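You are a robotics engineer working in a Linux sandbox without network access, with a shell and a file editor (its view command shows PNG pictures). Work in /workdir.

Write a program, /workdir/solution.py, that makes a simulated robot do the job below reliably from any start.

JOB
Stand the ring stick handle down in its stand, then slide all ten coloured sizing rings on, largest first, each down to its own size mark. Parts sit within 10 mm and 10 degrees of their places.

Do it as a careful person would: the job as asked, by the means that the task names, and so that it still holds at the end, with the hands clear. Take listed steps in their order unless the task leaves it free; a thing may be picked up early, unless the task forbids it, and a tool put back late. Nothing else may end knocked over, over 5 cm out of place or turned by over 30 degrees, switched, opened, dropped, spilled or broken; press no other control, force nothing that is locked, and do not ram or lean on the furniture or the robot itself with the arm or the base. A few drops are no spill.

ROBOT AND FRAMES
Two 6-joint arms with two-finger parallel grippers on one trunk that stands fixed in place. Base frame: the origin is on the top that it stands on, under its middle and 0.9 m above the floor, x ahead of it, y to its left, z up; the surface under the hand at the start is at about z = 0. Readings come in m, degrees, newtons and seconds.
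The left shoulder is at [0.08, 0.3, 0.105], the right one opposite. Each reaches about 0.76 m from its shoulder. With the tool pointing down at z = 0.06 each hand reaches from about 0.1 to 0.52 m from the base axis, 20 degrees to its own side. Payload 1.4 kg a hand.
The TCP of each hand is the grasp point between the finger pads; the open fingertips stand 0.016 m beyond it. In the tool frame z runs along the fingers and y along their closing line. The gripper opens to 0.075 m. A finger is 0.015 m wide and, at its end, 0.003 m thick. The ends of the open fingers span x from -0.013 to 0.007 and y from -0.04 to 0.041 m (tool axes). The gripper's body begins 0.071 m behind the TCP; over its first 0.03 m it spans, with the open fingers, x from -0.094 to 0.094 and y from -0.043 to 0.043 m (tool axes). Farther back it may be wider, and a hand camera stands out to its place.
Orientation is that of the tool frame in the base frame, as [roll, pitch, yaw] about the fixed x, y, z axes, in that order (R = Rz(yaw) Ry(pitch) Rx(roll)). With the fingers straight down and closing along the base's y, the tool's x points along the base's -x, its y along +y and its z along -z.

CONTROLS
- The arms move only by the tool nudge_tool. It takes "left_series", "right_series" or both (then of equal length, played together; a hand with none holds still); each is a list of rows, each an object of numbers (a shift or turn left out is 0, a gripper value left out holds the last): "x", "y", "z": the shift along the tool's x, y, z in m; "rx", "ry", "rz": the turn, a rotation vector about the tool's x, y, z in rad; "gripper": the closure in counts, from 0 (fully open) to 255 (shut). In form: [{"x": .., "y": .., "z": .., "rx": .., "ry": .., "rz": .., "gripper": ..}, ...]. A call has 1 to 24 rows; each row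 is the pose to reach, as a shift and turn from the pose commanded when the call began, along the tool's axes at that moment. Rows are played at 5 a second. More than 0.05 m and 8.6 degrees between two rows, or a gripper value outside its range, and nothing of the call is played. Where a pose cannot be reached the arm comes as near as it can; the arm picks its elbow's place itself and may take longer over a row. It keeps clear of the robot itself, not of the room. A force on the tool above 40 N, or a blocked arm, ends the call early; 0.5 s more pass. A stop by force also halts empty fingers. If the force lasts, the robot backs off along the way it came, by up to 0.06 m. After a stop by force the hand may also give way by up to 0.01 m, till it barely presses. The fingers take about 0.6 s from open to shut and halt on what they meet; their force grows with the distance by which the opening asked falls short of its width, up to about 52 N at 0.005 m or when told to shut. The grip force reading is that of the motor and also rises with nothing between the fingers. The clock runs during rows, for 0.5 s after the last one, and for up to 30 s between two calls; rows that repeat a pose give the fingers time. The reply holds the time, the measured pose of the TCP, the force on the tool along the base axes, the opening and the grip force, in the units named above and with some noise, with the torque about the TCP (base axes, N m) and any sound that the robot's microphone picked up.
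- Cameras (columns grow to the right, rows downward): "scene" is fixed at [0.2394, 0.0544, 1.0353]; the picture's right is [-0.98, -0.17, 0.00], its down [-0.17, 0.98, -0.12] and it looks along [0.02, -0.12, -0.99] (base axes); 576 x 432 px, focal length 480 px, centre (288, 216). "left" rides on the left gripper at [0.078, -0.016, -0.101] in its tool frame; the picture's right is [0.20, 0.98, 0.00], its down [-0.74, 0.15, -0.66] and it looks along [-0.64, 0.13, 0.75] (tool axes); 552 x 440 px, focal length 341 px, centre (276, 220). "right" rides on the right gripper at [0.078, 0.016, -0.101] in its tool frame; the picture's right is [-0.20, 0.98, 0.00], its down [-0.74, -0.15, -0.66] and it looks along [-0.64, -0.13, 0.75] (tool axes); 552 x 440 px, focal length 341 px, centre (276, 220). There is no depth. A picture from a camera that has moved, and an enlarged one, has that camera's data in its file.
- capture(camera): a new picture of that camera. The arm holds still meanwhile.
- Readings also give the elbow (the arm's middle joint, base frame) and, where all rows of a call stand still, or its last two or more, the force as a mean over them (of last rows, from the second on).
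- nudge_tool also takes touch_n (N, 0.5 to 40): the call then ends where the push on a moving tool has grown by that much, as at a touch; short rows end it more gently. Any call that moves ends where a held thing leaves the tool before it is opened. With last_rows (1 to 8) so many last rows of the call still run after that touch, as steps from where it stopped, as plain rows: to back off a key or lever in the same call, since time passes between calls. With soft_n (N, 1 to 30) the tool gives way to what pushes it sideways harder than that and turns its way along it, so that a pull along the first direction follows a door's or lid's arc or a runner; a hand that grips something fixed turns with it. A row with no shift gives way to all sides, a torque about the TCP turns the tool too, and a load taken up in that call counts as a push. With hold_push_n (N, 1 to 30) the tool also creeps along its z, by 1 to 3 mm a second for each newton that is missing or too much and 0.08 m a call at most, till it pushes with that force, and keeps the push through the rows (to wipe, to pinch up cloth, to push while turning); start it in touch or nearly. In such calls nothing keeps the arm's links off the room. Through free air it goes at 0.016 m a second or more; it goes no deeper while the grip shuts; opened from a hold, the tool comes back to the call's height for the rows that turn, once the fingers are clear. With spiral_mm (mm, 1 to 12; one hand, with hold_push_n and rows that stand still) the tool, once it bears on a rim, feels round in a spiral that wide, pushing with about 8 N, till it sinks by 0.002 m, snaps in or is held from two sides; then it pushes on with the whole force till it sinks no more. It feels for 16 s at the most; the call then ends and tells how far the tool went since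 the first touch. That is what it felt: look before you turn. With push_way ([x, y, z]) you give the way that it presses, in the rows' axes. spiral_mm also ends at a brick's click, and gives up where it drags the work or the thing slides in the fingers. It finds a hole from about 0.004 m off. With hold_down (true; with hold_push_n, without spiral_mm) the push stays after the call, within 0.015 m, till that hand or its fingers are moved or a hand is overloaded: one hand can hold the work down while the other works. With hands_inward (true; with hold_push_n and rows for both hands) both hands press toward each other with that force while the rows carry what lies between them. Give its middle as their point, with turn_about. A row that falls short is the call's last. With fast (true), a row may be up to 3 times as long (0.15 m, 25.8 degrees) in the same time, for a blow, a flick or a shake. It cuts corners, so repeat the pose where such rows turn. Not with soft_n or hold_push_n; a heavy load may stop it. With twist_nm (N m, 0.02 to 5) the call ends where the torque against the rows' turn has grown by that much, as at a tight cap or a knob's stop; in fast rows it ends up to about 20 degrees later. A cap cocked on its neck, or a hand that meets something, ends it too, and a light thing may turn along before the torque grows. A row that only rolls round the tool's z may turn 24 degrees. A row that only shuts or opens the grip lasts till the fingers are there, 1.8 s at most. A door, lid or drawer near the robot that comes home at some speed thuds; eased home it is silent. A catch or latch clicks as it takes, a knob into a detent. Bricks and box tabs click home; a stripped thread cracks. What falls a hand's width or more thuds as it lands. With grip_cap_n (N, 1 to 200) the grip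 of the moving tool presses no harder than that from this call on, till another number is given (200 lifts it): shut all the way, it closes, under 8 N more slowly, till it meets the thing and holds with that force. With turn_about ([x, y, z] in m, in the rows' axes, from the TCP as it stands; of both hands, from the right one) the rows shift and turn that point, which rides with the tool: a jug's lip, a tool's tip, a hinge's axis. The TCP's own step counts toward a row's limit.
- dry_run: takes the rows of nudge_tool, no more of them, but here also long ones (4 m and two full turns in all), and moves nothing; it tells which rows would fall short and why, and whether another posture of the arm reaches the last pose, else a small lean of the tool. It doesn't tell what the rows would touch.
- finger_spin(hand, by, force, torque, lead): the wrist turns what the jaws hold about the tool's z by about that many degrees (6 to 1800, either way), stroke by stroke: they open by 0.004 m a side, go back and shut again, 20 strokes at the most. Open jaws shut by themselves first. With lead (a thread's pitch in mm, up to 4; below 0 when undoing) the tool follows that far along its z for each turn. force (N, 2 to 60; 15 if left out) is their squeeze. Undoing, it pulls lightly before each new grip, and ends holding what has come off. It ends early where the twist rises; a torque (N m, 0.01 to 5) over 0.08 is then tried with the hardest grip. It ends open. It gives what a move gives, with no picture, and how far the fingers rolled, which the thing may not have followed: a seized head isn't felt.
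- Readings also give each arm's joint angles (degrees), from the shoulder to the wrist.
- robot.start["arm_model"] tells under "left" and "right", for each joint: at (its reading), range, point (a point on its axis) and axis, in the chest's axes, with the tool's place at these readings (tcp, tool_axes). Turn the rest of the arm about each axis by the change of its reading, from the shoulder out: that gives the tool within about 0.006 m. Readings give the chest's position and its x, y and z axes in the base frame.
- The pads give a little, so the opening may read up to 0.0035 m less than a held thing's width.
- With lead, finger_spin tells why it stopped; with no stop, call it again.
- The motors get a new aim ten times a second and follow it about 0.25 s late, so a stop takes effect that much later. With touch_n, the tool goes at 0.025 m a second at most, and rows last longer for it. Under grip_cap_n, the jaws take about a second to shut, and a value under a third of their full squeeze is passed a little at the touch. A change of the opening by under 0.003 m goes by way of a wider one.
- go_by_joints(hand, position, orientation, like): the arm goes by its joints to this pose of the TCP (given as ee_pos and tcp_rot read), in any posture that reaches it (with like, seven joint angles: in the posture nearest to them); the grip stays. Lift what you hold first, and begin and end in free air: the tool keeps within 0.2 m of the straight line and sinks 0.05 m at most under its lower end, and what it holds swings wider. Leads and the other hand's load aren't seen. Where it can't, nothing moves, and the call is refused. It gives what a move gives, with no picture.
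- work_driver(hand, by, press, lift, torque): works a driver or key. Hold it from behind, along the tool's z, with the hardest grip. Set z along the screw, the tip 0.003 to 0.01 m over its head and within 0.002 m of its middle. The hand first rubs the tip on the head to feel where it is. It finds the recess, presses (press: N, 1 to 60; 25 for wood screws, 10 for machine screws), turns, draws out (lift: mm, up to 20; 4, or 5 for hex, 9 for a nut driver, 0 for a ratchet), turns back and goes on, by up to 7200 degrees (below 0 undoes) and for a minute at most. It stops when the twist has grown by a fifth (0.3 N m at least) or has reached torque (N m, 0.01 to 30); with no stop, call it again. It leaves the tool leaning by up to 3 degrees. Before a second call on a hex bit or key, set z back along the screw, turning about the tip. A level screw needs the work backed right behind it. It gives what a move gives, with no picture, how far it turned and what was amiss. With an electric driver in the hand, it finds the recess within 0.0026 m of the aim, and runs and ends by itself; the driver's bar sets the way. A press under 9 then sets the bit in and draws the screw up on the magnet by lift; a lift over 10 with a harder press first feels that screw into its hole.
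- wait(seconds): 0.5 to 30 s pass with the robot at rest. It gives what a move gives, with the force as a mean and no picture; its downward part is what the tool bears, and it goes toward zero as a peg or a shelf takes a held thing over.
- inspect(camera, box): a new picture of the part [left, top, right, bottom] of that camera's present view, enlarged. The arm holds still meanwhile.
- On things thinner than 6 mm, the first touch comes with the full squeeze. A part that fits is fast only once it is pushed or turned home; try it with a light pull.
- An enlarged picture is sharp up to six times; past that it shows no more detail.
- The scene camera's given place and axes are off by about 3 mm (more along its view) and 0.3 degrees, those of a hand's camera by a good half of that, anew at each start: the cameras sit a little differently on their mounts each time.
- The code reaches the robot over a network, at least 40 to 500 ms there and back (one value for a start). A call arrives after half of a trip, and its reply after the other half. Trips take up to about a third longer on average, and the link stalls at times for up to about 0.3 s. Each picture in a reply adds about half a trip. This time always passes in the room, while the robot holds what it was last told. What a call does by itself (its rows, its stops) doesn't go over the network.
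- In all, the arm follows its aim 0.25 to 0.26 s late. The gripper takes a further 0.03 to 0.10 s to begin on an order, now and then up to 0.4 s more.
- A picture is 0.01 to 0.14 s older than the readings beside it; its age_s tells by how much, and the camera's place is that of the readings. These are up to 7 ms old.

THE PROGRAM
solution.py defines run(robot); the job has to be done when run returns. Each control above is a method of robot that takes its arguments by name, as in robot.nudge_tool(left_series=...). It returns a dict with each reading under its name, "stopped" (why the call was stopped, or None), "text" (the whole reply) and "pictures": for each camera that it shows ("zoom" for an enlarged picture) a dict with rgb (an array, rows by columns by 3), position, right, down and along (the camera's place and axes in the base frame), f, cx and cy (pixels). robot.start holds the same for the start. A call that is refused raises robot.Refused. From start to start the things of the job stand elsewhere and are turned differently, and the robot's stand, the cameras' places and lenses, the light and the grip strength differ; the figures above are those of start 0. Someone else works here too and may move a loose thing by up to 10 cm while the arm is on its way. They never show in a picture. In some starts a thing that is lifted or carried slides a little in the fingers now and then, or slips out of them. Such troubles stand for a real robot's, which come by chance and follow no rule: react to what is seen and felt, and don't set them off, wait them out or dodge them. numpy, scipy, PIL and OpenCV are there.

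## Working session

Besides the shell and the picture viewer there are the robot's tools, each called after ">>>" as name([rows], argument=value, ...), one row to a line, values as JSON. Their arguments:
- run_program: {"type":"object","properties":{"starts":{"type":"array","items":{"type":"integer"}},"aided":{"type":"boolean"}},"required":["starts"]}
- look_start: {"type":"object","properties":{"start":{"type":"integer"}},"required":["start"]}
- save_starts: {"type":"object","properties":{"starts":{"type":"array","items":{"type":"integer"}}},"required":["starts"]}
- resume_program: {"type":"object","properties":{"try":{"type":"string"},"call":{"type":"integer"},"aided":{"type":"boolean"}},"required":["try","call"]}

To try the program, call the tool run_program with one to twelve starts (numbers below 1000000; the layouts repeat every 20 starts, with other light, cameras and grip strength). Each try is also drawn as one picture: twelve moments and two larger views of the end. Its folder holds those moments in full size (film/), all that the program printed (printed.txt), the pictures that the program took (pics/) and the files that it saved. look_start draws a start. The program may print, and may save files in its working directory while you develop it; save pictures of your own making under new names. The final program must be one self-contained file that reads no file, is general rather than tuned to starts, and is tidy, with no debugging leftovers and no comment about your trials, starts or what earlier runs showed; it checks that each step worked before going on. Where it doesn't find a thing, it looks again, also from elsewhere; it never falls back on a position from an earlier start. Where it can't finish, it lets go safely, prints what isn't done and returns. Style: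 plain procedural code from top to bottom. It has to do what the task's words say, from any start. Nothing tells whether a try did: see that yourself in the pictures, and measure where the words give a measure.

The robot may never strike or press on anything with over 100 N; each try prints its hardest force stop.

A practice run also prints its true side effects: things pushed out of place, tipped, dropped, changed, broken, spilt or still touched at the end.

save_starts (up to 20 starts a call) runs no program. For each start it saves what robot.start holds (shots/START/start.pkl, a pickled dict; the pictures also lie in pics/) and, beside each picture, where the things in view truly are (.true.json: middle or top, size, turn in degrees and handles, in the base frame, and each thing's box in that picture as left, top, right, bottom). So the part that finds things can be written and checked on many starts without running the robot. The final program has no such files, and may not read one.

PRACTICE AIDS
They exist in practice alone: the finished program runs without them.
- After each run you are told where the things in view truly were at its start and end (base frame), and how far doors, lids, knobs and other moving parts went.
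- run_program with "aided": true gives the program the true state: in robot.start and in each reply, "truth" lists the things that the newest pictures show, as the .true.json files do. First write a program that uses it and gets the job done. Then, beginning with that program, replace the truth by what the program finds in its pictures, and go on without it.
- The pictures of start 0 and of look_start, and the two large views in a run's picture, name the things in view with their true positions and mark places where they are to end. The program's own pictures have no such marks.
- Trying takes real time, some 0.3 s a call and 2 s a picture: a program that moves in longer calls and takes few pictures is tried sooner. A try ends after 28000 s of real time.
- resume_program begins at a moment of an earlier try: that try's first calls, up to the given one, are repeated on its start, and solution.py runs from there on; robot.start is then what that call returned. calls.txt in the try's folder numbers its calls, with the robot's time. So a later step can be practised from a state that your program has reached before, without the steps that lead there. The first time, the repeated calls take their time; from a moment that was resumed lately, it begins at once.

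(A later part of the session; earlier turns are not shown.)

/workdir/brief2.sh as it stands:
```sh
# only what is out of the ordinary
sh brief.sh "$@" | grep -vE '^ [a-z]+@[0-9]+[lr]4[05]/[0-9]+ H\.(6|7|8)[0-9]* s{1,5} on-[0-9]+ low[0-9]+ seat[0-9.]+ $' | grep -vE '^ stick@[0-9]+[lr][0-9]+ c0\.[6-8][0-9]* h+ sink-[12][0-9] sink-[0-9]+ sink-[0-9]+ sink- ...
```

>>> run_program(starts=[99,83,104,94,88,89,82,87,95,90,80,81], aided=true)

```text
start 99: the program ran to its end; ended at 1097 s after 678 calls; force stops 0; side effects: none; picture: runs/041_start99/film.png
truly, at the start (base frame, m): ring stick stand middle [0.354, 0.128, 0.03], turned 57.0 degrees; ring stick middle [0.437, -0.086, 0.01], turned 90.0 degrees; black sizing ring middle [0.272, 0.267, 0.004], turned 27.0 degrees; blue sizing ring middle [0.155, 0.204, 0.01], turned 68.0 degrees; purple sizing ring middle [0.264, 0.095, 0.004], turned 73.0 degrees; green sizing ring middle [0.345, 0.292, 0.004], turned 174.0 degrees; teal sizing ring middle [0.28, -0.219, 0.004], turned -76.0 degrees; white sizing ring middle [0.352, -0.008, 0.004], turned 12.0 degrees; orange sizing ring middle [0.263, -0.312, 0.004], turned -13.0 degrees; yellow sizing ring middle [0.363, -0.234, 0.004], turned -12.0 degrees; red sizing ring middle [0.303, -0.171, 0.004], turned -139.0 degrees; pink sizing ring middle [0.421, -0.245, 0.004], turned 7.0 degrees; brass wire spool middle [0.452, 0.32, 0.011], turned -90.0 degrees; wire nippers handle middle [0.505, 0.226, 0.007], turned to 20.0 degrees (shut 20.0, open 0.0); wrapped bead ring middle [0.405, 0.437, 0.004], turned -90.0 degrees; wire tail middle [0.431, 0.428, 0.0], turned -90.0 degrees
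truly, at the end (base frame, m): ring stick stand middle [0.354, 0.128, 0.03], turned 57.0 degrees; ring stick middle [0.354, 0.128, 0.157], turned -180.0 degrees; black sizing ring middle [0.354, 0.128, 0.181], turned -7.0 degrees; blue sizing ring middle [0.354, 0.127, 0.125], turned 23.0 degrees; purple sizing ring middle [0.354, 0.128, 0.219], turned 83.0 degrees; green sizing ring middle [0.354, 0.128, 0.152], turned 143.0 degrees; teal sizing ring middle [0.355, 0.128, 0.248], turned -38.0 degrees; white sizing ring middle [0.354, 0.128, 0.207], turned 23.0 degrees; orange sizing ring middle [0.354, 0.128, 0.139], turned 23.0 degrees; yellow sizing ring middle [0.354, 0.128, 0.235], turned 23.0 degrees; red sizing ring middle [0.354, 0.128, 0.195], turned -99.0 degrees; pink sizing ring middle [0.354, 0.128, 0.166], turned 38.0 degrees; steel bench block middle [0.28, 0.45, 0.01], turned -82.0 degrees; rawhide mallet middle [0.213, 0.641, 0.019], turned 86.0 degrees; bench brush middle [0.291, -0.662, 0.008], turned 5.0 degrees; green ring box lid middle [0.37, 0.59, 0.032], turned to -0.0 degrees (shut 0.0, open 95.0)
truly, parts that move: wire nippers handle turns from 20 (shut) to 0 (open) degrees: 20 at the start, 20 to 20 on the way, 20 at the end; chain-nose pliers handle turns from 34 (shut) to 0 (open) degrees: 34 at the start, 34 to 34 on the way, 34 at the end; green ring box lid turns from 0 (shut) to 95 (open) degrees: -0 at the start, -0 to -0 on the way, -0 at the end

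start 83: the program ran to its end; ended at 1097 s after 666 calls; force stops 0; side effects: none; picture: runs/041_start83/film.png
truly, at the start (base frame, m): ring stick stand middle [0.296, 0.023, 0.03], turned -167.0 degrees; ring stick middle [0.437, -0.136, 0.01], turned 90.0 degrees; black sizing ring middle [0.424, -0.024, 0.004], turned -4.0 degrees; blue sizing ring middle [0.269, 0.206, 0.004], turned 33.0 degrees; purple sizing ring middle [0.407, 0.054, 0.004], turned -176.0 degrees; green sizing ring middle [0.281, 0.126, 0.004], turned -23.0 degrees; teal sizing ring middle [0.152, 0.066, 0.01], turned -114.0 degrees; white sizing ring middle [0.254, -0.082, 0.004], turned -146.0 degrees; orange sizing ring middle [0.497, -0.022, 0.004], turned -93.0 degrees; yellow sizing ring middle [0.209, -0.062, 0.01], turned 34.0 degrees; red sizing ring middle [0.35, -0.296, 0.004], turned -165.0 degrees; pink sizing ring middle [0.215, -0.387, 0.01], turned -104.0 degrees; brass wire spool middle [0.452, 0.27, 0.011], turned -90.0 degrees; wrapped bead ring middle [0.405, 0.387, 0.004], turned -90.0 degrees; wire tail middle [0.431, 0.378, 0.0], turned -90.0 degrees; brass wire middle [0.525, -0.28, 0.001]
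truly, at the end (base frame, m): ring stick stand middle [0.296, 0.023, 0.03], turned -167.0 degrees; ring stick middle [0.296, 0.023, 0.157], turned -106.0 degrees; black sizing ring middle [0.297, 0.023, 0.179], turned 6.0 degrees; blue sizing ring middle [0.296, 0.023, 0.125], turned 21.0 degrees; purple sizing ring middle [0.296, 0.023, 0.22], turned 171.0 degrees; green sizing ring middle [0.296, 0.023, 0.155], turned -26.0 degrees; teal sizing ring middle [0.296, 0.023, 0.251], turned -137.0 degrees; white sizing ring middle [0.297, 0.023, 0.209], turned -146.0 degrees; orange sizing ring middle [0.296, 0.023, 0.141], turned -78.0 degrees; yellow sizing ring middle [0.297, 0.023, 0.237], turned 42.0 degrees; red sizing ring middle [0.296, 0.023, 0.193], turned -114.0 degrees; pink sizing ring middle [0.296, 0.023, 0.166], turned 6.0 degrees; rawhide mallet middle [0.213, 0.591, 0.019], turned 86.0 degrees; ring size board middle [0.216, -0.332, 0.003], turned -106.0 degrees; steel bench block middle [0.28, 0.4, 0.01], turned -82.0 degrees; green ring box lid middle [0.37, 0.54, 0.032], turned to -0.0 degrees (shut 0.0, open 95.0)
truly, parts that move: chain-nose pliers handle turns from 34 (shut) to 0 (open) degrees: 34 at the start, 34 to 34 on the way, 34 at the end; green ring box lid turns from 0 (shut) to 95 (open) degrees: -0 at the start, -0 to -0 on the way, -0 at the end; wire nippers handle turns from 20 (shut) to 0 (open) degrees: 20 at the start, 20 to 20 on the way, 20 at the end

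start 104: the program ran to its end; ended at 1376 s after 683 calls; force stops 0; side effects: none; picture: runs/041_start104/film.png
truly, at the start (base frame, m): ring stick stand middle [0.341, 0.127, 0.03], turned -100.0 degrees; ring stick middle [0.487, -0.086, 0.01], turned 90.0 degrees; black sizing ring middle [0.228, 0.243, 0.008], turned -68.0 degrees; blue sizing ring middle [0.325, -0.172, 0.004], turned -118.0 degrees; green sizing ring middle [0.455, 0.194, 0.004], turned -167.0 degrees; teal sizing ring middle [0.218, -0.331, 0.01], turned -171.0 degrees; white sizing ring middle [0.205, -0.171, 0.01], turned 19.0 degrees; orange sizing ring middle [0.454, -0.303, 0.004], turned 86.0 degrees; yellow sizing ring middle [0.348, -0.273, 0.004], turned 6.0 degrees; red sizing ring middle [0.308, -0.01, 0.004], turned 85.0 degrees; pink sizing ring middle [0.267, -0.068, 0.004], turned 113.0 degrees; brass wire spool middle [0.502, 0.32, 0.011], turned -90.0 degrees; wrapped bead ring middle [0.455, 0.437, 0.004], turned -90.0 degrees; wire nippers handle middle [0.555, 0.226, 0.007], turned to 20.0 degrees (shut 20.0, open 0.0); steel bench block middle [0.33, 0.45, 0.01], turned -82.0 degrees; brass wire middle [0.575, -0.23, 0.001]
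truly, at the end (base frame, m): ring stick stand middle [0.34, 0.127, 0.03], turned -100.0 degrees; ring stick middle [0.341, 0.127, 0.157], turned 24.0 degrees; black sizing ring middle [0.341, 0.127, 0.18], turned -44.0 degrees; blue sizing ring middle [0.341, 0.127, 0.124], turned -89.0 degrees; purple sizing ring middle [0.341, 0.127, 0.221], turned 16.0 degrees; green sizing ring middle [0.341, 0.127, 0.154], turned 168.0 degrees; teal sizing ring middle [0.341, 0.127, 0.248], turned -118.0 degrees; white sizing ring middle [0.341, 0.127, 0.207], turned 61.0 degrees; orange sizing ring middle [0.341, 0.127, 0.139], turned 136.0 degrees; yellow sizing ring middle [0.341, 0.127, 0.236], turned 43.0 degrees; red sizing ring middle [0.341, 0.127, 0.193], turned 106.0 degrees; pink sizing ring middle [0.341, 0.127, 0.166], turned 136.0 degrees; rawhide mallet middle [0.263, 0.641, 0.019], turned 86.0 degrees; steel bench block middle [0.33, 0.45, 0.01], turned -82.0 degrees; ring size board middle [0.206, -0.247, 0.003], turned -98.0 degrees; bench brush middle [0.341, -0.662, 0.008], turned 5.0 degrees
truly, parts that move: wire nippers handle turns from 20 (shut) to 0 (open) degrees: 20 at the start, 20 to 20 on the way, 20 at the end; chain-nose pliers handle turns from 34 (shut) to 0 (open) degrees: 34 at the start, 34 to 34 on the way, 34 at the end; green ring box lid turns from 0 (shut) to 95 (open) degrees: -0 at the start, -0 to -0 on the way, -0 at the end

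start 94: the program ran to its end; ended at 1372 s after 720 calls; force stops 0; side effects: none; picture: runs/041_start94/film.png
truly, at the start (base frame, m): ring stick stand middle [0.474, 0.045, 0.03], turned -95.0 degrees; ring stick middle [0.487, -0.036, 0.01], turned 90.0 degrees; black sizing ring middle [0.234, -0.015, 0.004], turned 137.0 degrees; blue sizing ring middle [0.445, 0.187, 0.004], turned 50.0 degrees; purple sizing ring middle [0.36, 0.166, 0.004], turned 97.0 degrees; green sizing ring middle [0.266, -0.114, 0.009], turned 136.0 degrees; teal sizing ring middle [0.346, 0.038, 0.004], turned 59.0 degrees; white sizing ring middle [0.297, 0.013, 0.004], turned -62.0 degrees; orange sizing ring middle [0.444, -0.11, 0.004], turned 170.0 degrees; yellow sizing ring middle [0.398, -0.174, 0.004], turned 147.0 degrees; red sizing ring middle [0.351, -0.088, 0.004], turned 114.0 degrees; pink sizing ring middle [0.232, -0.254, 0.01], turned -32.0 degrees; brass wire spool middle [0.502, 0.37, 0.011], turned -90.0 degrees; wire nippers handle middle [0.555, 0.276, 0.007], turned to 20.0 degrees (shut 20.0, open 0.0); ring size board middle [0.24, -0.216, 0.003], turned -81.0 degrees; wire nippers middle [0.575, 0.245, 0.007], turned -142.0 degrees
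truly, at the end (base frame, m): ring stick stand middle [0.474, 0.045, 0.03], turned -95.0 degrees; ring stick middle [0.474, 0.045, 0.157], turned 168.0 degrees; black sizing ring middle [0.474, 0.045, 0.179], turned 160.0 degrees; blue sizing ring middle [0.474, 0.045, 0.125], turned 40.0 degrees; purple sizing ring middle [0.474, 0.045, 0.22], turned 85.0 degrees; green sizing ring middle [0.474, 0.045, 0.151], turned 100.0 degrees; teal sizing ring middle [0.474, 0.045, 0.248], turned 70.0 degrees; white sizing ring middle [0.474, 0.045, 0.206], turned -50.0 degrees; orange sizing ring middle [0.474, 0.045, 0.138], turned -170.0 degrees; yellow sizing ring middle [0.474, 0.045, 0.234], turned 175.0 degrees; red sizing ring middle [0.474, 0.045, 0.191], turned 130.0 degrees; pink sizing ring middle [0.474, 0.045, 0.165], turned 10.0 degrees; steel bench block middle [0.33, 0.5, 0.01], turned -82.0 degrees; ring size board middle [0.24, -0.216, 0.003], turned -81.0 degrees; polishing cloth middle [0.344, -0.756, 0.009], its own corners [[0.28, -0.706, 0.005], [0.277, -0.788, 0.001], [0.425, -0.821, 0.001], [0.388, -0.671, 0.001]], 67% lying open; wrapped bead ring middle [0.455, 0.487, 0.004], turned -90.0 degrees
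truly, parts that move: wire nippers handle turns from 20 (shut) to 0 (open) degrees: 20 at the start, 20 to 20 on the way, 20 at the end; chain-nose pliers handle turns from 34 (shut) to 0 (open) degrees: 34 at the start, 34 to 34 on the way, 34 at the end

start 88: the program ran to its end; ended at 1249 s after 692 calls; force stops 0; side effects: none; picture: runs/041_start88/film.png
truly, at the start (base frame, m): ring stick stand middle [0.309, 0.027, 0.03], turned 129.0 degrees; ring stick middle [0.437, -0.086, 0.01], turned 90.0 degrees; black sizing ring middle [0.289, 0.127, 0.004], turned 15.0 degrees; blue sizing ring middle [0.201, -0.146, 0.01], turned -67.0 degrees; purple sizing ring middle [0.407, 0.071, 0.004], turned -107.0 degrees; green sizing ring middle [0.409, 0.013, 0.004], turned -109.0 degrees; teal sizing ring middle [0.264, 0.202, 0.004], turned -112.0 degrees; orange sizing ring middle [0.307, -0.197, 0.004], turned -148.0 degrees; yellow sizing ring middle [0.268, -0.312, 0.004], turned 47.0 degrees; red sizing ring middle [0.373, -0.135, 0.004], turned 22.0 degrees; pink sizing ring middle [0.359, -0.198, 0.004], turned -112.0 degrees; brass wire spool middle [0.452, 0.32, 0.011], turned -90.0 degrees; wire nippers handle middle [0.505, 0.226, 0.007], turned to 20.0 degrees (shut 20.0, open 0.0); wrapped bead ring middle [0.405, 0.437, 0.004], turned -90.0 degrees; wire tail middle [0.431, 0.428, 0.0], turned -90.0 degrees; brass wire middle [0.525, -0.23, 0.001]
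truly, at the end (base frame, m): ring stick stand middle [0.309, 0.027, 0.03], turned 129.0 degrees; ring stick middle [0.309, 0.027, 0.157], turned 16.0 degrees; black sizing ring middle [0.309, 0.027, 0.179], turned -6.0 degrees; blue sizing ring middle [0.309, 0.027, 0.125], turned -36.0 degrees; purple sizing ring middle [0.309, 0.027, 0.22], turned -111.0 degrees; green sizing ring middle [0.309, 0.027, 0.151], turned -111.0 degrees; teal sizing ring middle [0.309, 0.027, 0.248], turned -126.0 degrees; white sizing ring middle [0.309, 0.027, 0.206], turned 144.0 degrees; orange sizing ring middle [0.309, 0.027, 0.138], turned -126.0 degrees; yellow sizing ring middle [0.309, 0.027, 0.235], turned 69.0 degrees; red sizing ring middle [0.309, 0.027, 0.195], turned 40.0 degrees; pink sizing ring middle [0.309, 0.027, 0.166], turned -111.0 degrees; rawhide mallet middle [0.213, 0.641, 0.019], turned 86.0 degrees; steel bench block middle [0.28, 0.45, 0.01], turned -82.0 degrees; bench brush middle [0.291, -0.662, 0.008], turned 5.0 degrees; green ring box lid middle [0.37, 0.59, 0.032], turned to -0.0 degrees (shut 0.0, open 95.0)
truly, parts that move: wire nippers handle turns from 20 (shut) to 0 (open) degrees: 20 at the start, 20 to 20 on the way, 20 at the end; chain-nose pliers handle turns from 34 (shut) to 0 (open) degrees: 34 at the start, 34 to 34 on the way, 34 at the end; green ring box lid turns from 0 (shut) to 95 (open) degrees: -0 at the start, -0 to -0 on the way, -0 at the end

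start 89: the program ran to its end; ended at 1115 s after 656 calls; force stops 0; side effects: none; picture: runs/041_start89/film.png
truly, at the start (base frame, m): ring stick stand middle [0.364, -0.022, 0.03], turned -175.0 degrees; ring stick middle [0.487, -0.236, 0.01], turned 90.0 degrees; black sizing ring middle [0.324, -0.17, 0.004], turned 149.0 degrees; blue sizing ring middle [0.337, 0.082, 0.004], turned -29.0 degrees; purple sizing ring middle [0.219, -0.197, 0.004], turned 2.0 degrees; green sizing ring middle [0.44, -0.383, 0.004], turned -155.0 degrees; teal sizing ring middle [0.208, 0.083, 0.01], turned -76.0 degrees; white sizing ring middle [0.446, -0.02, 0.004], turned -46.0 degrees; orange sizing ring middle [0.348, -0.312, 0.004], turned -80.0 degrees; yellow sizing ring middle [0.405, -0.187, 0.004], turned -23.0 degrees; red sizing ring middle [0.263, -0.202, 0.004], turned -53.0 degrees; pink sizing ring middle [0.38, -0.487, 0.004], turned -153.0 degrees; wrapped bead ring middle [0.455, 0.287, 0.004], turned -90.0 degrees; steel bench block middle [0.33, 0.3, 0.01], turned -82.0 degrees; wire tail middle [0.481, 0.278, 0.0], turned -90.0 degrees; green ring box lid middle [0.42, 0.44, 0.032], turned to -0.0 degrees (shut 0.0, open 95.0)
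truly, at the end (base frame, m): ring stick stand middle [0.364, -0.022, 0.03], turned -175.0 degrees; ring stick middle [0.365, -0.022, 0.157], turned -117.0 degrees; black sizing ring middle [0.365, -0.022, 0.181], turned 176.0 degrees; blue sizing ring middle [0.365, -0.022, 0.124], turned -34.0 degrees; purple sizing ring middle [0.365, -0.022, 0.221], turned 26.0 degrees; green sizing ring middle [0.365, -0.022, 0.152], turned -94.0 degrees; teal sizing ring middle [0.365, -0.022, 0.251], turned -100.0 degrees; white sizing ring middle [0.365, -0.022, 0.206], turned 26.0 degrees; orange sizing ring middle [0.365, -0.022, 0.138], turned -34.0 degrees; yellow sizing ring middle [0.365, -0.022, 0.234], turned -4.0 degrees; red sizing ring middle [0.365, -0.022, 0.193], turned -34.0 degrees; pink sizing ring middle [0.365, -0.022, 0.165], turned -79.0 degrees; rawhide mallet middle [0.263, 0.491, 0.019], turned 86.0 degrees; ring size board middle [0.226, -0.365, 0.003], turned -90.0 degrees; steel bench block middle [0.33, 0.3, 0.01], turned -82.0 degrees
truly, parts that move: green ring box lid turns from 0 (shut) to 95 (open) degrees: -0 at the start, -0 to -0 on the way, -0 at the end; wire nippers handle turns from 20 (shut) to 0 (open) degrees: 20 at the start, 20 to 20 on the way, 20 at the end; chain-nose pliers handle turns from 34 (shut) to 0 (open) degrees: 34 at the start, 34 to 34 on the way, 34 at the end

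start 82: the program ran to its end; ended at 1299 s after 648 calls; force stops 0; side effects: none; picture: runs/041_start82/film.png
truly, at the start (base frame, m): ring stick stand middle [0.354, 0.066, 0.03], turned 84.0 degrees; ring stick middle [0.487, -0.336, 0.01], turned 90.0 degrees; black sizing ring middle [0.204, -0.04, 0.01], turned 132.0 degrees; blue sizing ring middle [0.399, -0.109, 0.004], turned 125.0 degrees; green sizing ring middle [0.478, -0.233, 0.004], turned -65.0 degrees; teal sizing ring middle [0.425, -0.158, 0.004], turned 74.0 degrees; white sizing ring middle [0.423, -0.668, 0.004], turned 141.0 degrees; orange sizing ring middle [0.509, -0.435, 0.004], turned 31.0 degrees; yellow sizing ring middle [0.251, -0.229, 0.009], turned 36.0 degrees; red sizing ring middle [0.417, -0.51, 0.004], turned -41.0 degrees; pink sizing ring middle [0.416, -0.282, 0.004], turned 121.0 degrees; green ring box lid middle [0.42, 0.34, 0.032], turned to -0.0 degrees (shut 0.0, open 95.0); ring box middle [0.42, 0.34, 0.012], turned -90.0 degrees; steel bench block middle [0.33, 0.2, 0.01], turned -82.0 degrees; wrapped bead ring middle [0.455, 0.187, 0.004], turned -90.0 degrees; wire tail middle [0.481, 0.178, 0.0], turned -90.0 degrees
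truly, at the end (base frame, m): ring stick stand middle [0.354, 0.066, 0.03], turned 84.0 degrees; ring stick middle [0.354, 0.066, 0.157], turned -106.0 degrees; black sizing ring middle [0.354, 0.066, 0.18], turned 127.0 degrees; blue sizing ring middle [0.354, 0.066, 0.125], turned 127.0 degrees; purple sizing ring middle [0.354, 0.066, 0.22], turned -23.0 degrees; green sizing ring middle [0.354, 0.066, 0.152], turned -23.0 degrees; teal sizing ring middle [0.354, 0.066, 0.25], turned 74.0 degrees; white sizing ring middle [0.354, 0.066, 0.207], turned -113.0 degrees; orange sizing ring middle [0.354, 0.066, 0.138], turned 97.0 degrees; yellow sizing ring middle [0.354, 0.066, 0.234], turned 97.0 degrees; red sizing ring middle [0.354, 0.066, 0.193], turned 37.0 degrees; pink sizing ring middle [0.354, 0.066, 0.166], turned 172.0 degrees; ring size board middle [0.226, -0.465, 0.003], turned -90.0 degrees; rawhide mallet middle [0.263, 0.391, 0.019], turned 86.0 degrees
truly, parts that move: green ring box lid turns from 0 (shut) to 95 (open) degrees: -0 at the start, -0 to -0 on the way, -0 at the end; wire nippers handle turns from 20 (shut) to 0 (open) degrees: 20 at the start, 20 to 20 on the way, 20 at the end; chain-nose pliers handle turns from 34 (shut) to 0 (open) degrees: 34 at the start, 34 to 34 on the way, 34 at the end

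start 87: the program ran to its end; ended at 1174 s after 686 calls; force stops 0; side effects: none; picture: runs/041_start87/film.png
truly, at the start (base frame, m): ring stick stand middle [0.347, 0.084, 0.03], turned -137.0 degrees; ring stick middle [0.437, -0.086, 0.01], turned 90.0 degrees; black sizing ring middle [0.152, 0.222, 0.01], turned 81.0 degrees; blue sizing ring middle [0.356, 0.2, 0.004], turned -87.0 degrees; purple sizing ring middle [0.379, -0.011, 0.004], turned 15.0 degrees; green sizing ring middle [0.335, 0.31, 0.004], turned -21.0 degrees; teal sizing ring middle [0.318, -0.031, 0.004], turned 157.0 degrees; white sizing ring middle [0.294, 0.176, 0.004], turned -171.0 degrees; orange sizing ring middle [0.268, -0.14, 0.004], turned 118.0 degrees; yellow sizing ring middle [0.349, -0.194, 0.004], turned -83.0 degrees; red sizing ring middle [0.36, -0.284, 0.004], turned -45.0 degrees; pink sizing ring middle [0.248, -0.357, 0.004], turned -118.0 degrees; brass wire spool middle [0.452, 0.32, 0.011], turned -90.0 degrees; wire nippers handle middle [0.505, 0.226, 0.007], turned to 20.0 degrees (shut 20.0, open 0.0); wrapped bead ring middle [0.405, 0.437, 0.004], turned -90.0 degrees; wire tail middle [0.431, 0.428, 0.0], turned -90.0 degrees
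truly, at the end (base frame, m): ring stick stand middle [0.347, 0.084, 0.03], turned -137.0 degrees; ring stick middle [0.347, 0.085, 0.157], turned 170.0 degrees; black sizing ring middle [0.347, 0.084, 0.179], turned 13.0 degrees; blue sizing ring middle [0.347, 0.085, 0.124], turned -107.0 degrees; purple sizing ring middle [0.347, 0.085, 0.22], turned -17.0 degrees; green sizing ring middle [0.347, 0.085, 0.152], turned -47.0 degrees; teal sizing ring middle [0.347, 0.085, 0.251], turned 171.0 degrees; white sizing ring middle [0.347, 0.085, 0.21], turned -170.0 degrees; orange sizing ring middle [0.347, 0.084, 0.138], turned 148.0 degrees; yellow sizing ring middle [0.347, 0.084, 0.234], turned -62.0 degrees; red sizing ring middle [0.347, 0.085, 0.193], turned -17.0 degrees; pink sizing ring middle [0.347, 0.085, 0.166], turned -2.0 degrees; steel bench block middle [0.28, 0.45, 0.01], turned -82.0 degrees; ring size board middle [0.176, -0.215, 0.003], turned -90.0 degrees; polishing cloth middle [0.294, -0.806, 0.009], its own corners [[0.23, -0.756, 0.005], [0.227, -0.838, 0.001], [0.375, -0.871, 0.001], [0.338, -0.721, 0.001]], 67% lying open
truly, parts that move: wire nippers handle turns from 20 (shut) to 0 (open) degrees: 20 at the start, 20 to 20 on the way, 20 at the end; chain-nose pliers handle turns from 34 (shut) to 0 (open) degrees: 34 at the start, 34 to 34 on the way, 34 at the end; green ring box lid turns from 0 (shut) to 95 (open) degrees: -0 at the start, -0 to -0 on the way, -0 at the end

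start 95: the program ran to its end; ended at 1226 s after 708 calls; force stops 0; side effects: none; picture: runs/041_start95/film.png
truly, at the start (base frame, m): ring stick stand middle [0.369, 0.139, 0.03], turned -108.0 degrees; ring stick middle [0.437, 0.014, 0.01], turned 90.0 degrees; black sizing ring middle [0.251, 0.241, 0.004], turned 115.0 degrees; blue sizing ring middle [0.245, 0.117, 0.004], turned 63.0 degrees; purple sizing ring middle [0.31, -0.041, 0.004], turned 71.0 degrees; green sizing ring middle [0.41, -0.121, 0.004], turned -176.0 degrees; teal sizing ring middle [0.347, -0.142, 0.004], turned 113.0 degrees; white sizing ring middle [0.315, 0.318, 0.004], turned -167.0 degrees; orange sizing ring middle [0.362, 0.257, 0.004], turned 62.0 degrees; yellow sizing ring middle [0.151, 0.049, 0.004], turned -133.0 degrees; red sizing ring middle [0.249, 0.062, 0.004], turned 14.0 degrees; pink sizing ring middle [0.31, -0.202, 0.004], turned 88.0 degrees; wire nippers handle middle [0.505, 0.326, 0.007], turned to 20.0 degrees (shut 20.0, open 0.0); stone bead middle [0.457, 0.178, 0.003], turned -94.0 degrees; wire nippers middle [0.525, 0.295, 0.007], turned -142.0 degrees; brass wire spool middle [0.452, 0.42, 0.011], turned -90.0 degrees
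truly, at the end (base frame, m): ring stick stand middle [0.369, 0.139, 0.03], turned -108.0 degrees; ring stick middle [0.369, 0.139, 0.157], turned -69.0 degrees; black sizing ring middle [0.369, 0.139, 0.18], turned 133.0 degrees; blue sizing ring middle [0.369, 0.139, 0.124], turned 73.0 degrees; purple sizing ring middle [0.369, 0.139, 0.221], turned 103.0 degrees; green sizing ring middle [0.369, 0.139, 0.153], turned -152.0 degrees; teal sizing ring middle [0.369, 0.139, 0.251], turned 143.0 degrees; white sizing ring middle [0.369, 0.139, 0.207], turned 163.0 degrees; orange sizing ring middle [0.369, 0.139, 0.138], turned 43.0 degrees; yellow sizing ring middle [0.369, 0.139, 0.235], turned -106.0 degrees; red sizing ring middle [0.369, 0.139, 0.193], turned 43.0 degrees; pink sizing ring middle [0.369, 0.139, 0.166], turned 133.0 degrees; steel bench block middle [0.28, 0.55, 0.01], turned -82.0 degrees; bench brush middle [0.291, -0.562, 0.008], turned 5.0 degrees; polishing cloth middle [0.294, -0.706, 0.009], its own corners [[0.23, -0.656, 0.005], [0.227, -0.738, 0.001], [0.375, -0.771, 0.001], [0.338, -0.621, 0.001]], 67% lying open; ring size board middle [0.176, 0.215, 0.003], turned -90.0 degrees
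truly, parts that move: wire nippers handle turns from 20 (shut) to 0 (open) degrees: 20 at the start, 20 to 20 on the way, 20 at the end; chain-nose pliers handle turns from 34 (shut) to 0 (open) degrees: 34 at the start, 34 to 34 on the way, 34 at the end

start 90: the program ran to its end; ended at 1457 s after 698 calls; force stops 0; side effects: none; picture: runs/041_start90/film.png
truly, at the start (base frame, m): ring stick stand middle [0.395, -0.109, 0.03], turned 104.0 degrees; ring stick middle [0.437, 0.064, 0.01], turned 90.0 degrees; black sizing ring middle [0.466, 0.156, 0.004], turned -72.0 degrees; blue sizing ring middle [0.281, 0.356, 0.004], turned 172.0 degrees; purple sizing ring middle [0.283, 0.211, 0.004], turned 6.0 degrees; teal sizing ring middle [0.266, 0.407, 0.004], turned -85.0 degrees; white sizing ring middle [0.403, 0.222, 0.004], turned 15.0 degrees; orange sizing ring middle [0.263, -0.238, 0.004], turned -178.0 degrees; yellow sizing ring middle [0.308, -0.003, 0.004], turned -108.0 degrees; red sizing ring middle [0.22, -0.187, 0.01], turned 127.0 degrees; pink sizing ring middle [0.158, 0.116, 0.01], turned -51.0 degrees; stone bead middle [0.457, 0.228, 0.003], turned -94.0 degrees; wire nippers handle middle [0.505, 0.376, 0.007], turned to 20.0 degrees (shut 20.0, open 0.0); wire nippers middle [0.525, 0.345, 0.007], turned -142.0 degrees; chain-nose pliers handle middle [0.534, -0.251, 0.005], turned to 34.0 degrees (shut 34.0, open 0.0); chain-nose pliers middle [0.535, -0.292, 0.005], turned -170.0 degrees
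truly, at the end (base frame, m): ring stick stand middle [0.395, -0.109, 0.03], turned 104.0 degrees; ring stick middle [0.396, -0.109, 0.157], turned -8.0 degrees; black sizing ring middle [0.396, -0.109, 0.18], turned -91.0 degrees; blue sizing ring middle [0.396, -0.109, 0.125], turned 149.0 degrees; purple sizing ring middle [0.396, -0.109, 0.223], turned -43.0 degrees; green sizing ring middle [0.396, -0.109, 0.151], turned -46.0 degrees; teal sizing ring middle [0.396, -0.109, 0.25], turned 173.0 degrees; white sizing ring middle [0.396, -0.109, 0.206], turned -16.0 degrees; orange sizing ring middle [0.396, -0.109, 0.139], turned -136.0 degrees; yellow sizing ring middle [0.396, -0.109, 0.234], turned -136.0 degrees; red sizing ring middle [0.396, -0.109, 0.193], turned 74.0 degrees; pink sizing ring middle [0.396, -0.109, 0.166], turned -106.0 degrees; steel bench block middle [0.28, 0.6, 0.01], turned -82.0 degrees; bench brush middle [0.291, -0.512, 0.008], turned 5.0 degrees; polishing cloth middle [0.294, -0.656, 0.009], its own corners [[0.23, -0.606, 0.005], [0.227, -0.688, 0.001], [0.375, -0.721, 0.001], [0.338, -0.571, 0.001]], 67% lying open; ring size board middle [0.182, 0.249, 0.003], turned -88.0 degrees
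truly, parts that move: wire nippers handle turns from 20 (shut) to 0 (open) degrees: 20 at the start, 20 to 20 on the way, 20 at the end; chain-nose pliers handle turns from 34 (shut) to 0 (open) degrees: 34 at the start, 34 to 34 on the way, 34 at the end

start 80: the program ran to its end; ended at 1185 s after 763 calls; force stops 0; side effects: none; picture: runs/041_start80/film.png
truly, at the start (base frame, m): ring stick stand middle [0.35, 0.085, 0.03], turned -100.0 degrees; ring stick middle [0.487, -0.036, 0.01], turned 90.0 degrees; black sizing ring middle [0.453, 0.231, 0.004], turned 115.0 degrees; blue sizing ring middle [0.45, 0.179, 0.004], turned 158.0 degrees; purple sizing ring middle [0.459, 0.124, 0.004], turned 56.0 degrees; green sizing ring middle [0.21, 0.166, 0.01], turned 33.0 degrees; teal sizing ring middle [0.326, -0.147, 0.004], turned 75.0 degrees; white sizing ring middle [0.311, -0.078, 0.004], turned 143.0 degrees; orange sizing ring middle [0.489, -0.103, 0.004], turned 159.0 degrees; yellow sizing ring middle [0.325, -0.321, 0.004], turned 13.0 degrees; red sizing ring middle [0.301, -0.006, 0.004], turned -164.0 degrees; pink sizing ring middle [0.244, -0.202, 0.01], turned -164.0 degrees; brass wire spool middle [0.502, 0.37, 0.011], turned -90.0 degrees; wire nippers handle middle [0.555, 0.276, 0.007], turned to 20.0 degrees (shut 20.0, open 0.0); wire nippers middle [0.575, 0.245, 0.007], turned -142.0 degrees; wrapped bead ring middle [0.455, 0.487, 0.004], turned -90.0 degrees
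truly, at the end (base frame, m): ring stick stand middle [0.35, 0.085, 0.03], turned -100.0 degrees; ring stick middle [0.35, 0.085, 0.157], turned 169.0 degrees; black sizing ring middle [0.35, 0.085, 0.179], turned 86.0 degrees; blue sizing ring middle [0.35, 0.085, 0.124], turned 131.0 degrees; purple sizing ring middle [0.35, 0.085, 0.223], turned 67.0 degrees; green sizing ring middle [0.35, 0.085, 0.152], turned 71.0 degrees; teal sizing ring middle [0.35, 0.085, 0.25], turned 97.0 degrees; white sizing ring middle [0.35, 0.085, 0.206], turned 161.0 degrees; orange sizing ring middle [0.35, 0.085, 0.138], turned 176.0 degrees; yellow sizing ring middle [0.35, 0.085, 0.234], turned 71.0 degrees; red sizing ring middle [0.35, 0.085, 0.195], turned -156.0 degrees; pink sizing ring middle [0.35, 0.085, 0.166], turned -139.0 degrees; steel bench block middle [0.33, 0.5, 0.01], turned -82.0 degrees; rawhide mallet middle [0.263, 0.691, 0.019], turned 86.0 degrees; bench brush middle [0.341, -0.612, 0.008], turned 5.0 degrees; wrapped bead ring middle [0.455, 0.487, 0.004], turned -90.0 degrees
truly, parts that move: wire nippers handle turns from 20 (shut) to 0 (open) degrees: 20 at the start, 20 to 20 on the way, 20 at the end; chain-nose pliers handle turns from 34 (shut) to 0 (open) degrees: 34 at the start, 34 to 34 on the way, 34 at the end

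start 81: the program ran to its end; ended at 1290 s after 675 calls; force stops 0; side effects: none; picture: runs/041_start81/film.png
truly, at the start (base frame, m): ring stick stand middle [0.337, 0.033, 0.03], turned -141.0 degrees; ring stick middle [0.487, -0.136, 0.01], turned 90.0 degrees; black sizing ring middle [0.311, 0.224, 0.004], turned -36.0 degrees; blue sizing ring middle [0.367, 0.146, 0.004], turned -41.0 degrees; purple sizing ring middle [0.526, -0.02, 0.004], turned 155.0 degrees; green sizing ring middle [0.387, -0.083, 0.004], turned 68.0 degrees; teal sizing ring middle [0.297, -0.177, 0.004], turned 148.0 degrees; white sizing ring middle [0.232, -0.283, 0.01], turned -8.0 degrees; orange sizing ring middle [0.379, -0.187, 0.004], turned 128.0 degrees; yellow sizing ring middle [0.228, -0.02, 0.01], turned -62.0 degrees; red sizing ring middle [0.395, -0.335, 0.004], turned 21.0 degrees; pink sizing ring middle [0.292, -0.096, 0.004], turned 70.0 degrees; brass wire spool middle [0.502, 0.27, 0.011], turned -90.0 degrees; wrapped bead ring middle [0.455, 0.387, 0.004], turned -90.0 degrees; steel bench block middle [0.33, 0.4, 0.01], turned -82.0 degrees; brass wire middle [0.575, -0.28, 0.001]
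truly, at the end (base frame, m): ring stick stand middle [0.337, 0.033, 0.03], turned -141.0 degrees; ring stick middle [0.337, 0.033, 0.157], turned -107.0 degrees; black sizing ring middle [0.337, 0.033, 0.179], turned -54.0 degrees; blue sizing ring middle [0.337, 0.033, 0.125], turned -54.0 degrees; purple sizing ring middle [0.337, 0.033, 0.223], turned -180.0 degrees; green sizing ring middle [0.337, 0.033, 0.152], turned 96.0 degrees; teal sizing ring middle [0.337, 0.033, 0.248], turned 171.0 degrees; white sizing ring middle [0.337, 0.033, 0.207], turned 36.0 degrees; orange sizing ring middle [0.337, 0.033, 0.139], turned 156.0 degrees; yellow sizing ring middle [0.337, 0.033, 0.235], turned -40.0 degrees; red sizing ring middle [0.337, 0.033, 0.192], turned 66.0 degrees; pink sizing ring middle [0.337, 0.033, 0.167], turned 96.0 degrees; rawhide mallet middle [0.263, 0.591, 0.019], turned 86.0 degrees; steel bench block middle [0.33, 0.4, 0.01], turned -82.0 degrees; ring size board middle [0.21, -0.23, 0.003], turned -85.0 degrees; green ring box lid middle [0.42, 0.54, 0.032], turned to -0.0 degrees (shut 0.0, open 95.0)
truly, parts that move: chain-nose pliers handle turns from 34 (shut) to 0 (open) degrees: 34 at the start, 34 to 34 on the way, 34 at the end; green ring box lid turns from 0 (shut) to 95 (open) degrees: -0 at the start, -0 to -0 on the way, -0 at the end; wire nippers handle turns from 20 (shut) to 0 (open) degrees: 20 at the start, 20 to 20 on the way, 20 at the end
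```

```bash
cd /workdir && sh brief2.sh runs/041_start*
```

```text
runs/041_start104  
 black@399l25/63 H.49 
 black@410l45/85 D D D NOROUTE 
 black@413l40/86 H.64 <set down [0.26  0.27  0.004] 12.0> 
 teal@640l45/11 H.76 ss on-11 low9 seat5.4 <END [3, 4, 6, 4, 4, 4, 4, 5, 6, 5]>
runs/041_start80  
 stick@167l32 c0.74 hhhhhh sink-5 hhhhhh sink-15 sink-23 sink-37 sink-52 
 orange@313r45/28 H.71 sssssss on-11 low13 seat4.6 
 teal@714l45/0 H.82 sss on-8 low10 seat9.8 low9 seat9.4 <END [3, 3, 4, 4, 3, 6, 3, 7, 4, 7]>
runs/041_start81  
 teal@626l45/1 H.81 sss on-9 low9 seat5.1 <END [4, 4, 4, 5, 3, 3, 4, 7, 5, 5]>
runs/041_start82  
 yellow@537l45/19 H.65 <set down [ 0.26  -0.27   0.004] 0.0> 
 teal@602l45/3 H.8 ss on-9 low8 seat5.8 <END [4, 3, 4, 4, 4, 4, 4, 4, 4, 7]>
runs/041_start83  
 teal@620r45/11 H.76 sss on-12 low8 seat7.8 <END [4, 6, 7, 4, 3, 4, 6, 4, 7, 8]>
runs/041_start87  
 white@497l45/0 H.73 sss on-10 low10 seat8.3 low6 seat8.5 
 teal@633l45/0 H.79 sss on-10 low9 seat8.3 low8 seat7.9 <END [3, 3, 4, 4, 3, 4, 7, 4, 4, 8]>
runs/041_start88  
 teal@643r45/4 H.81 sss on-10 low8 seat4.6 <END [4, 3, 3, 4, 3, 6, 3, 4, 5, 5]>
runs/041_start89  
 stick@168r32 c0.59 hhhhhh sink-14 sink-24 sink-37 sink-48 
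 teal@615r45/12 H.75 ss on-11 low8 seat7.5 <END [3, 3, 4, 3, 5, 4, 3, 5, 4, 8]>
runs/041_start90  
 white@466r45/0 H.74 sssssss on-12 low17 . seat0.1 
 teal@641l45/50 H.78 ssss on-12 low12 seat6.0 <END [4, 4, 3, 4, 4, 4, 3, 7, 4, 7]>
runs/041_start94  
 green@322l45/77 H.73 <set down [ 0.29  -0.06   0.004] 0.0> 
 teal@680l45/25 H.8 ss on-6 low16 seat4.7 <END [4, 3, 3, 3, 3, 2, 3, 4, 4, 5]>
runs/041_start95  
 stick@167l32 c0.77 hhhhh sink-2 hhhh sink-1 hhh sink-16 sink-24 sink-38 sink-48 
 teal@651l45/0 H.8 sss on-11 low9 seat6.4 <END [3, 3, 5, 4, 4, 4, 4, 5, 5, 8]>
runs/041_start99  
 blue@213l40/33 D D D NOROUTE 
 blue@217l40/35 H.72 MISS SURVEY 
 teal@629l45/0 H.82 sss on-8 low9 seat4.4 <END [4, 4, 4, 4, 5, 6, 4, 3, 5, 5]>
```

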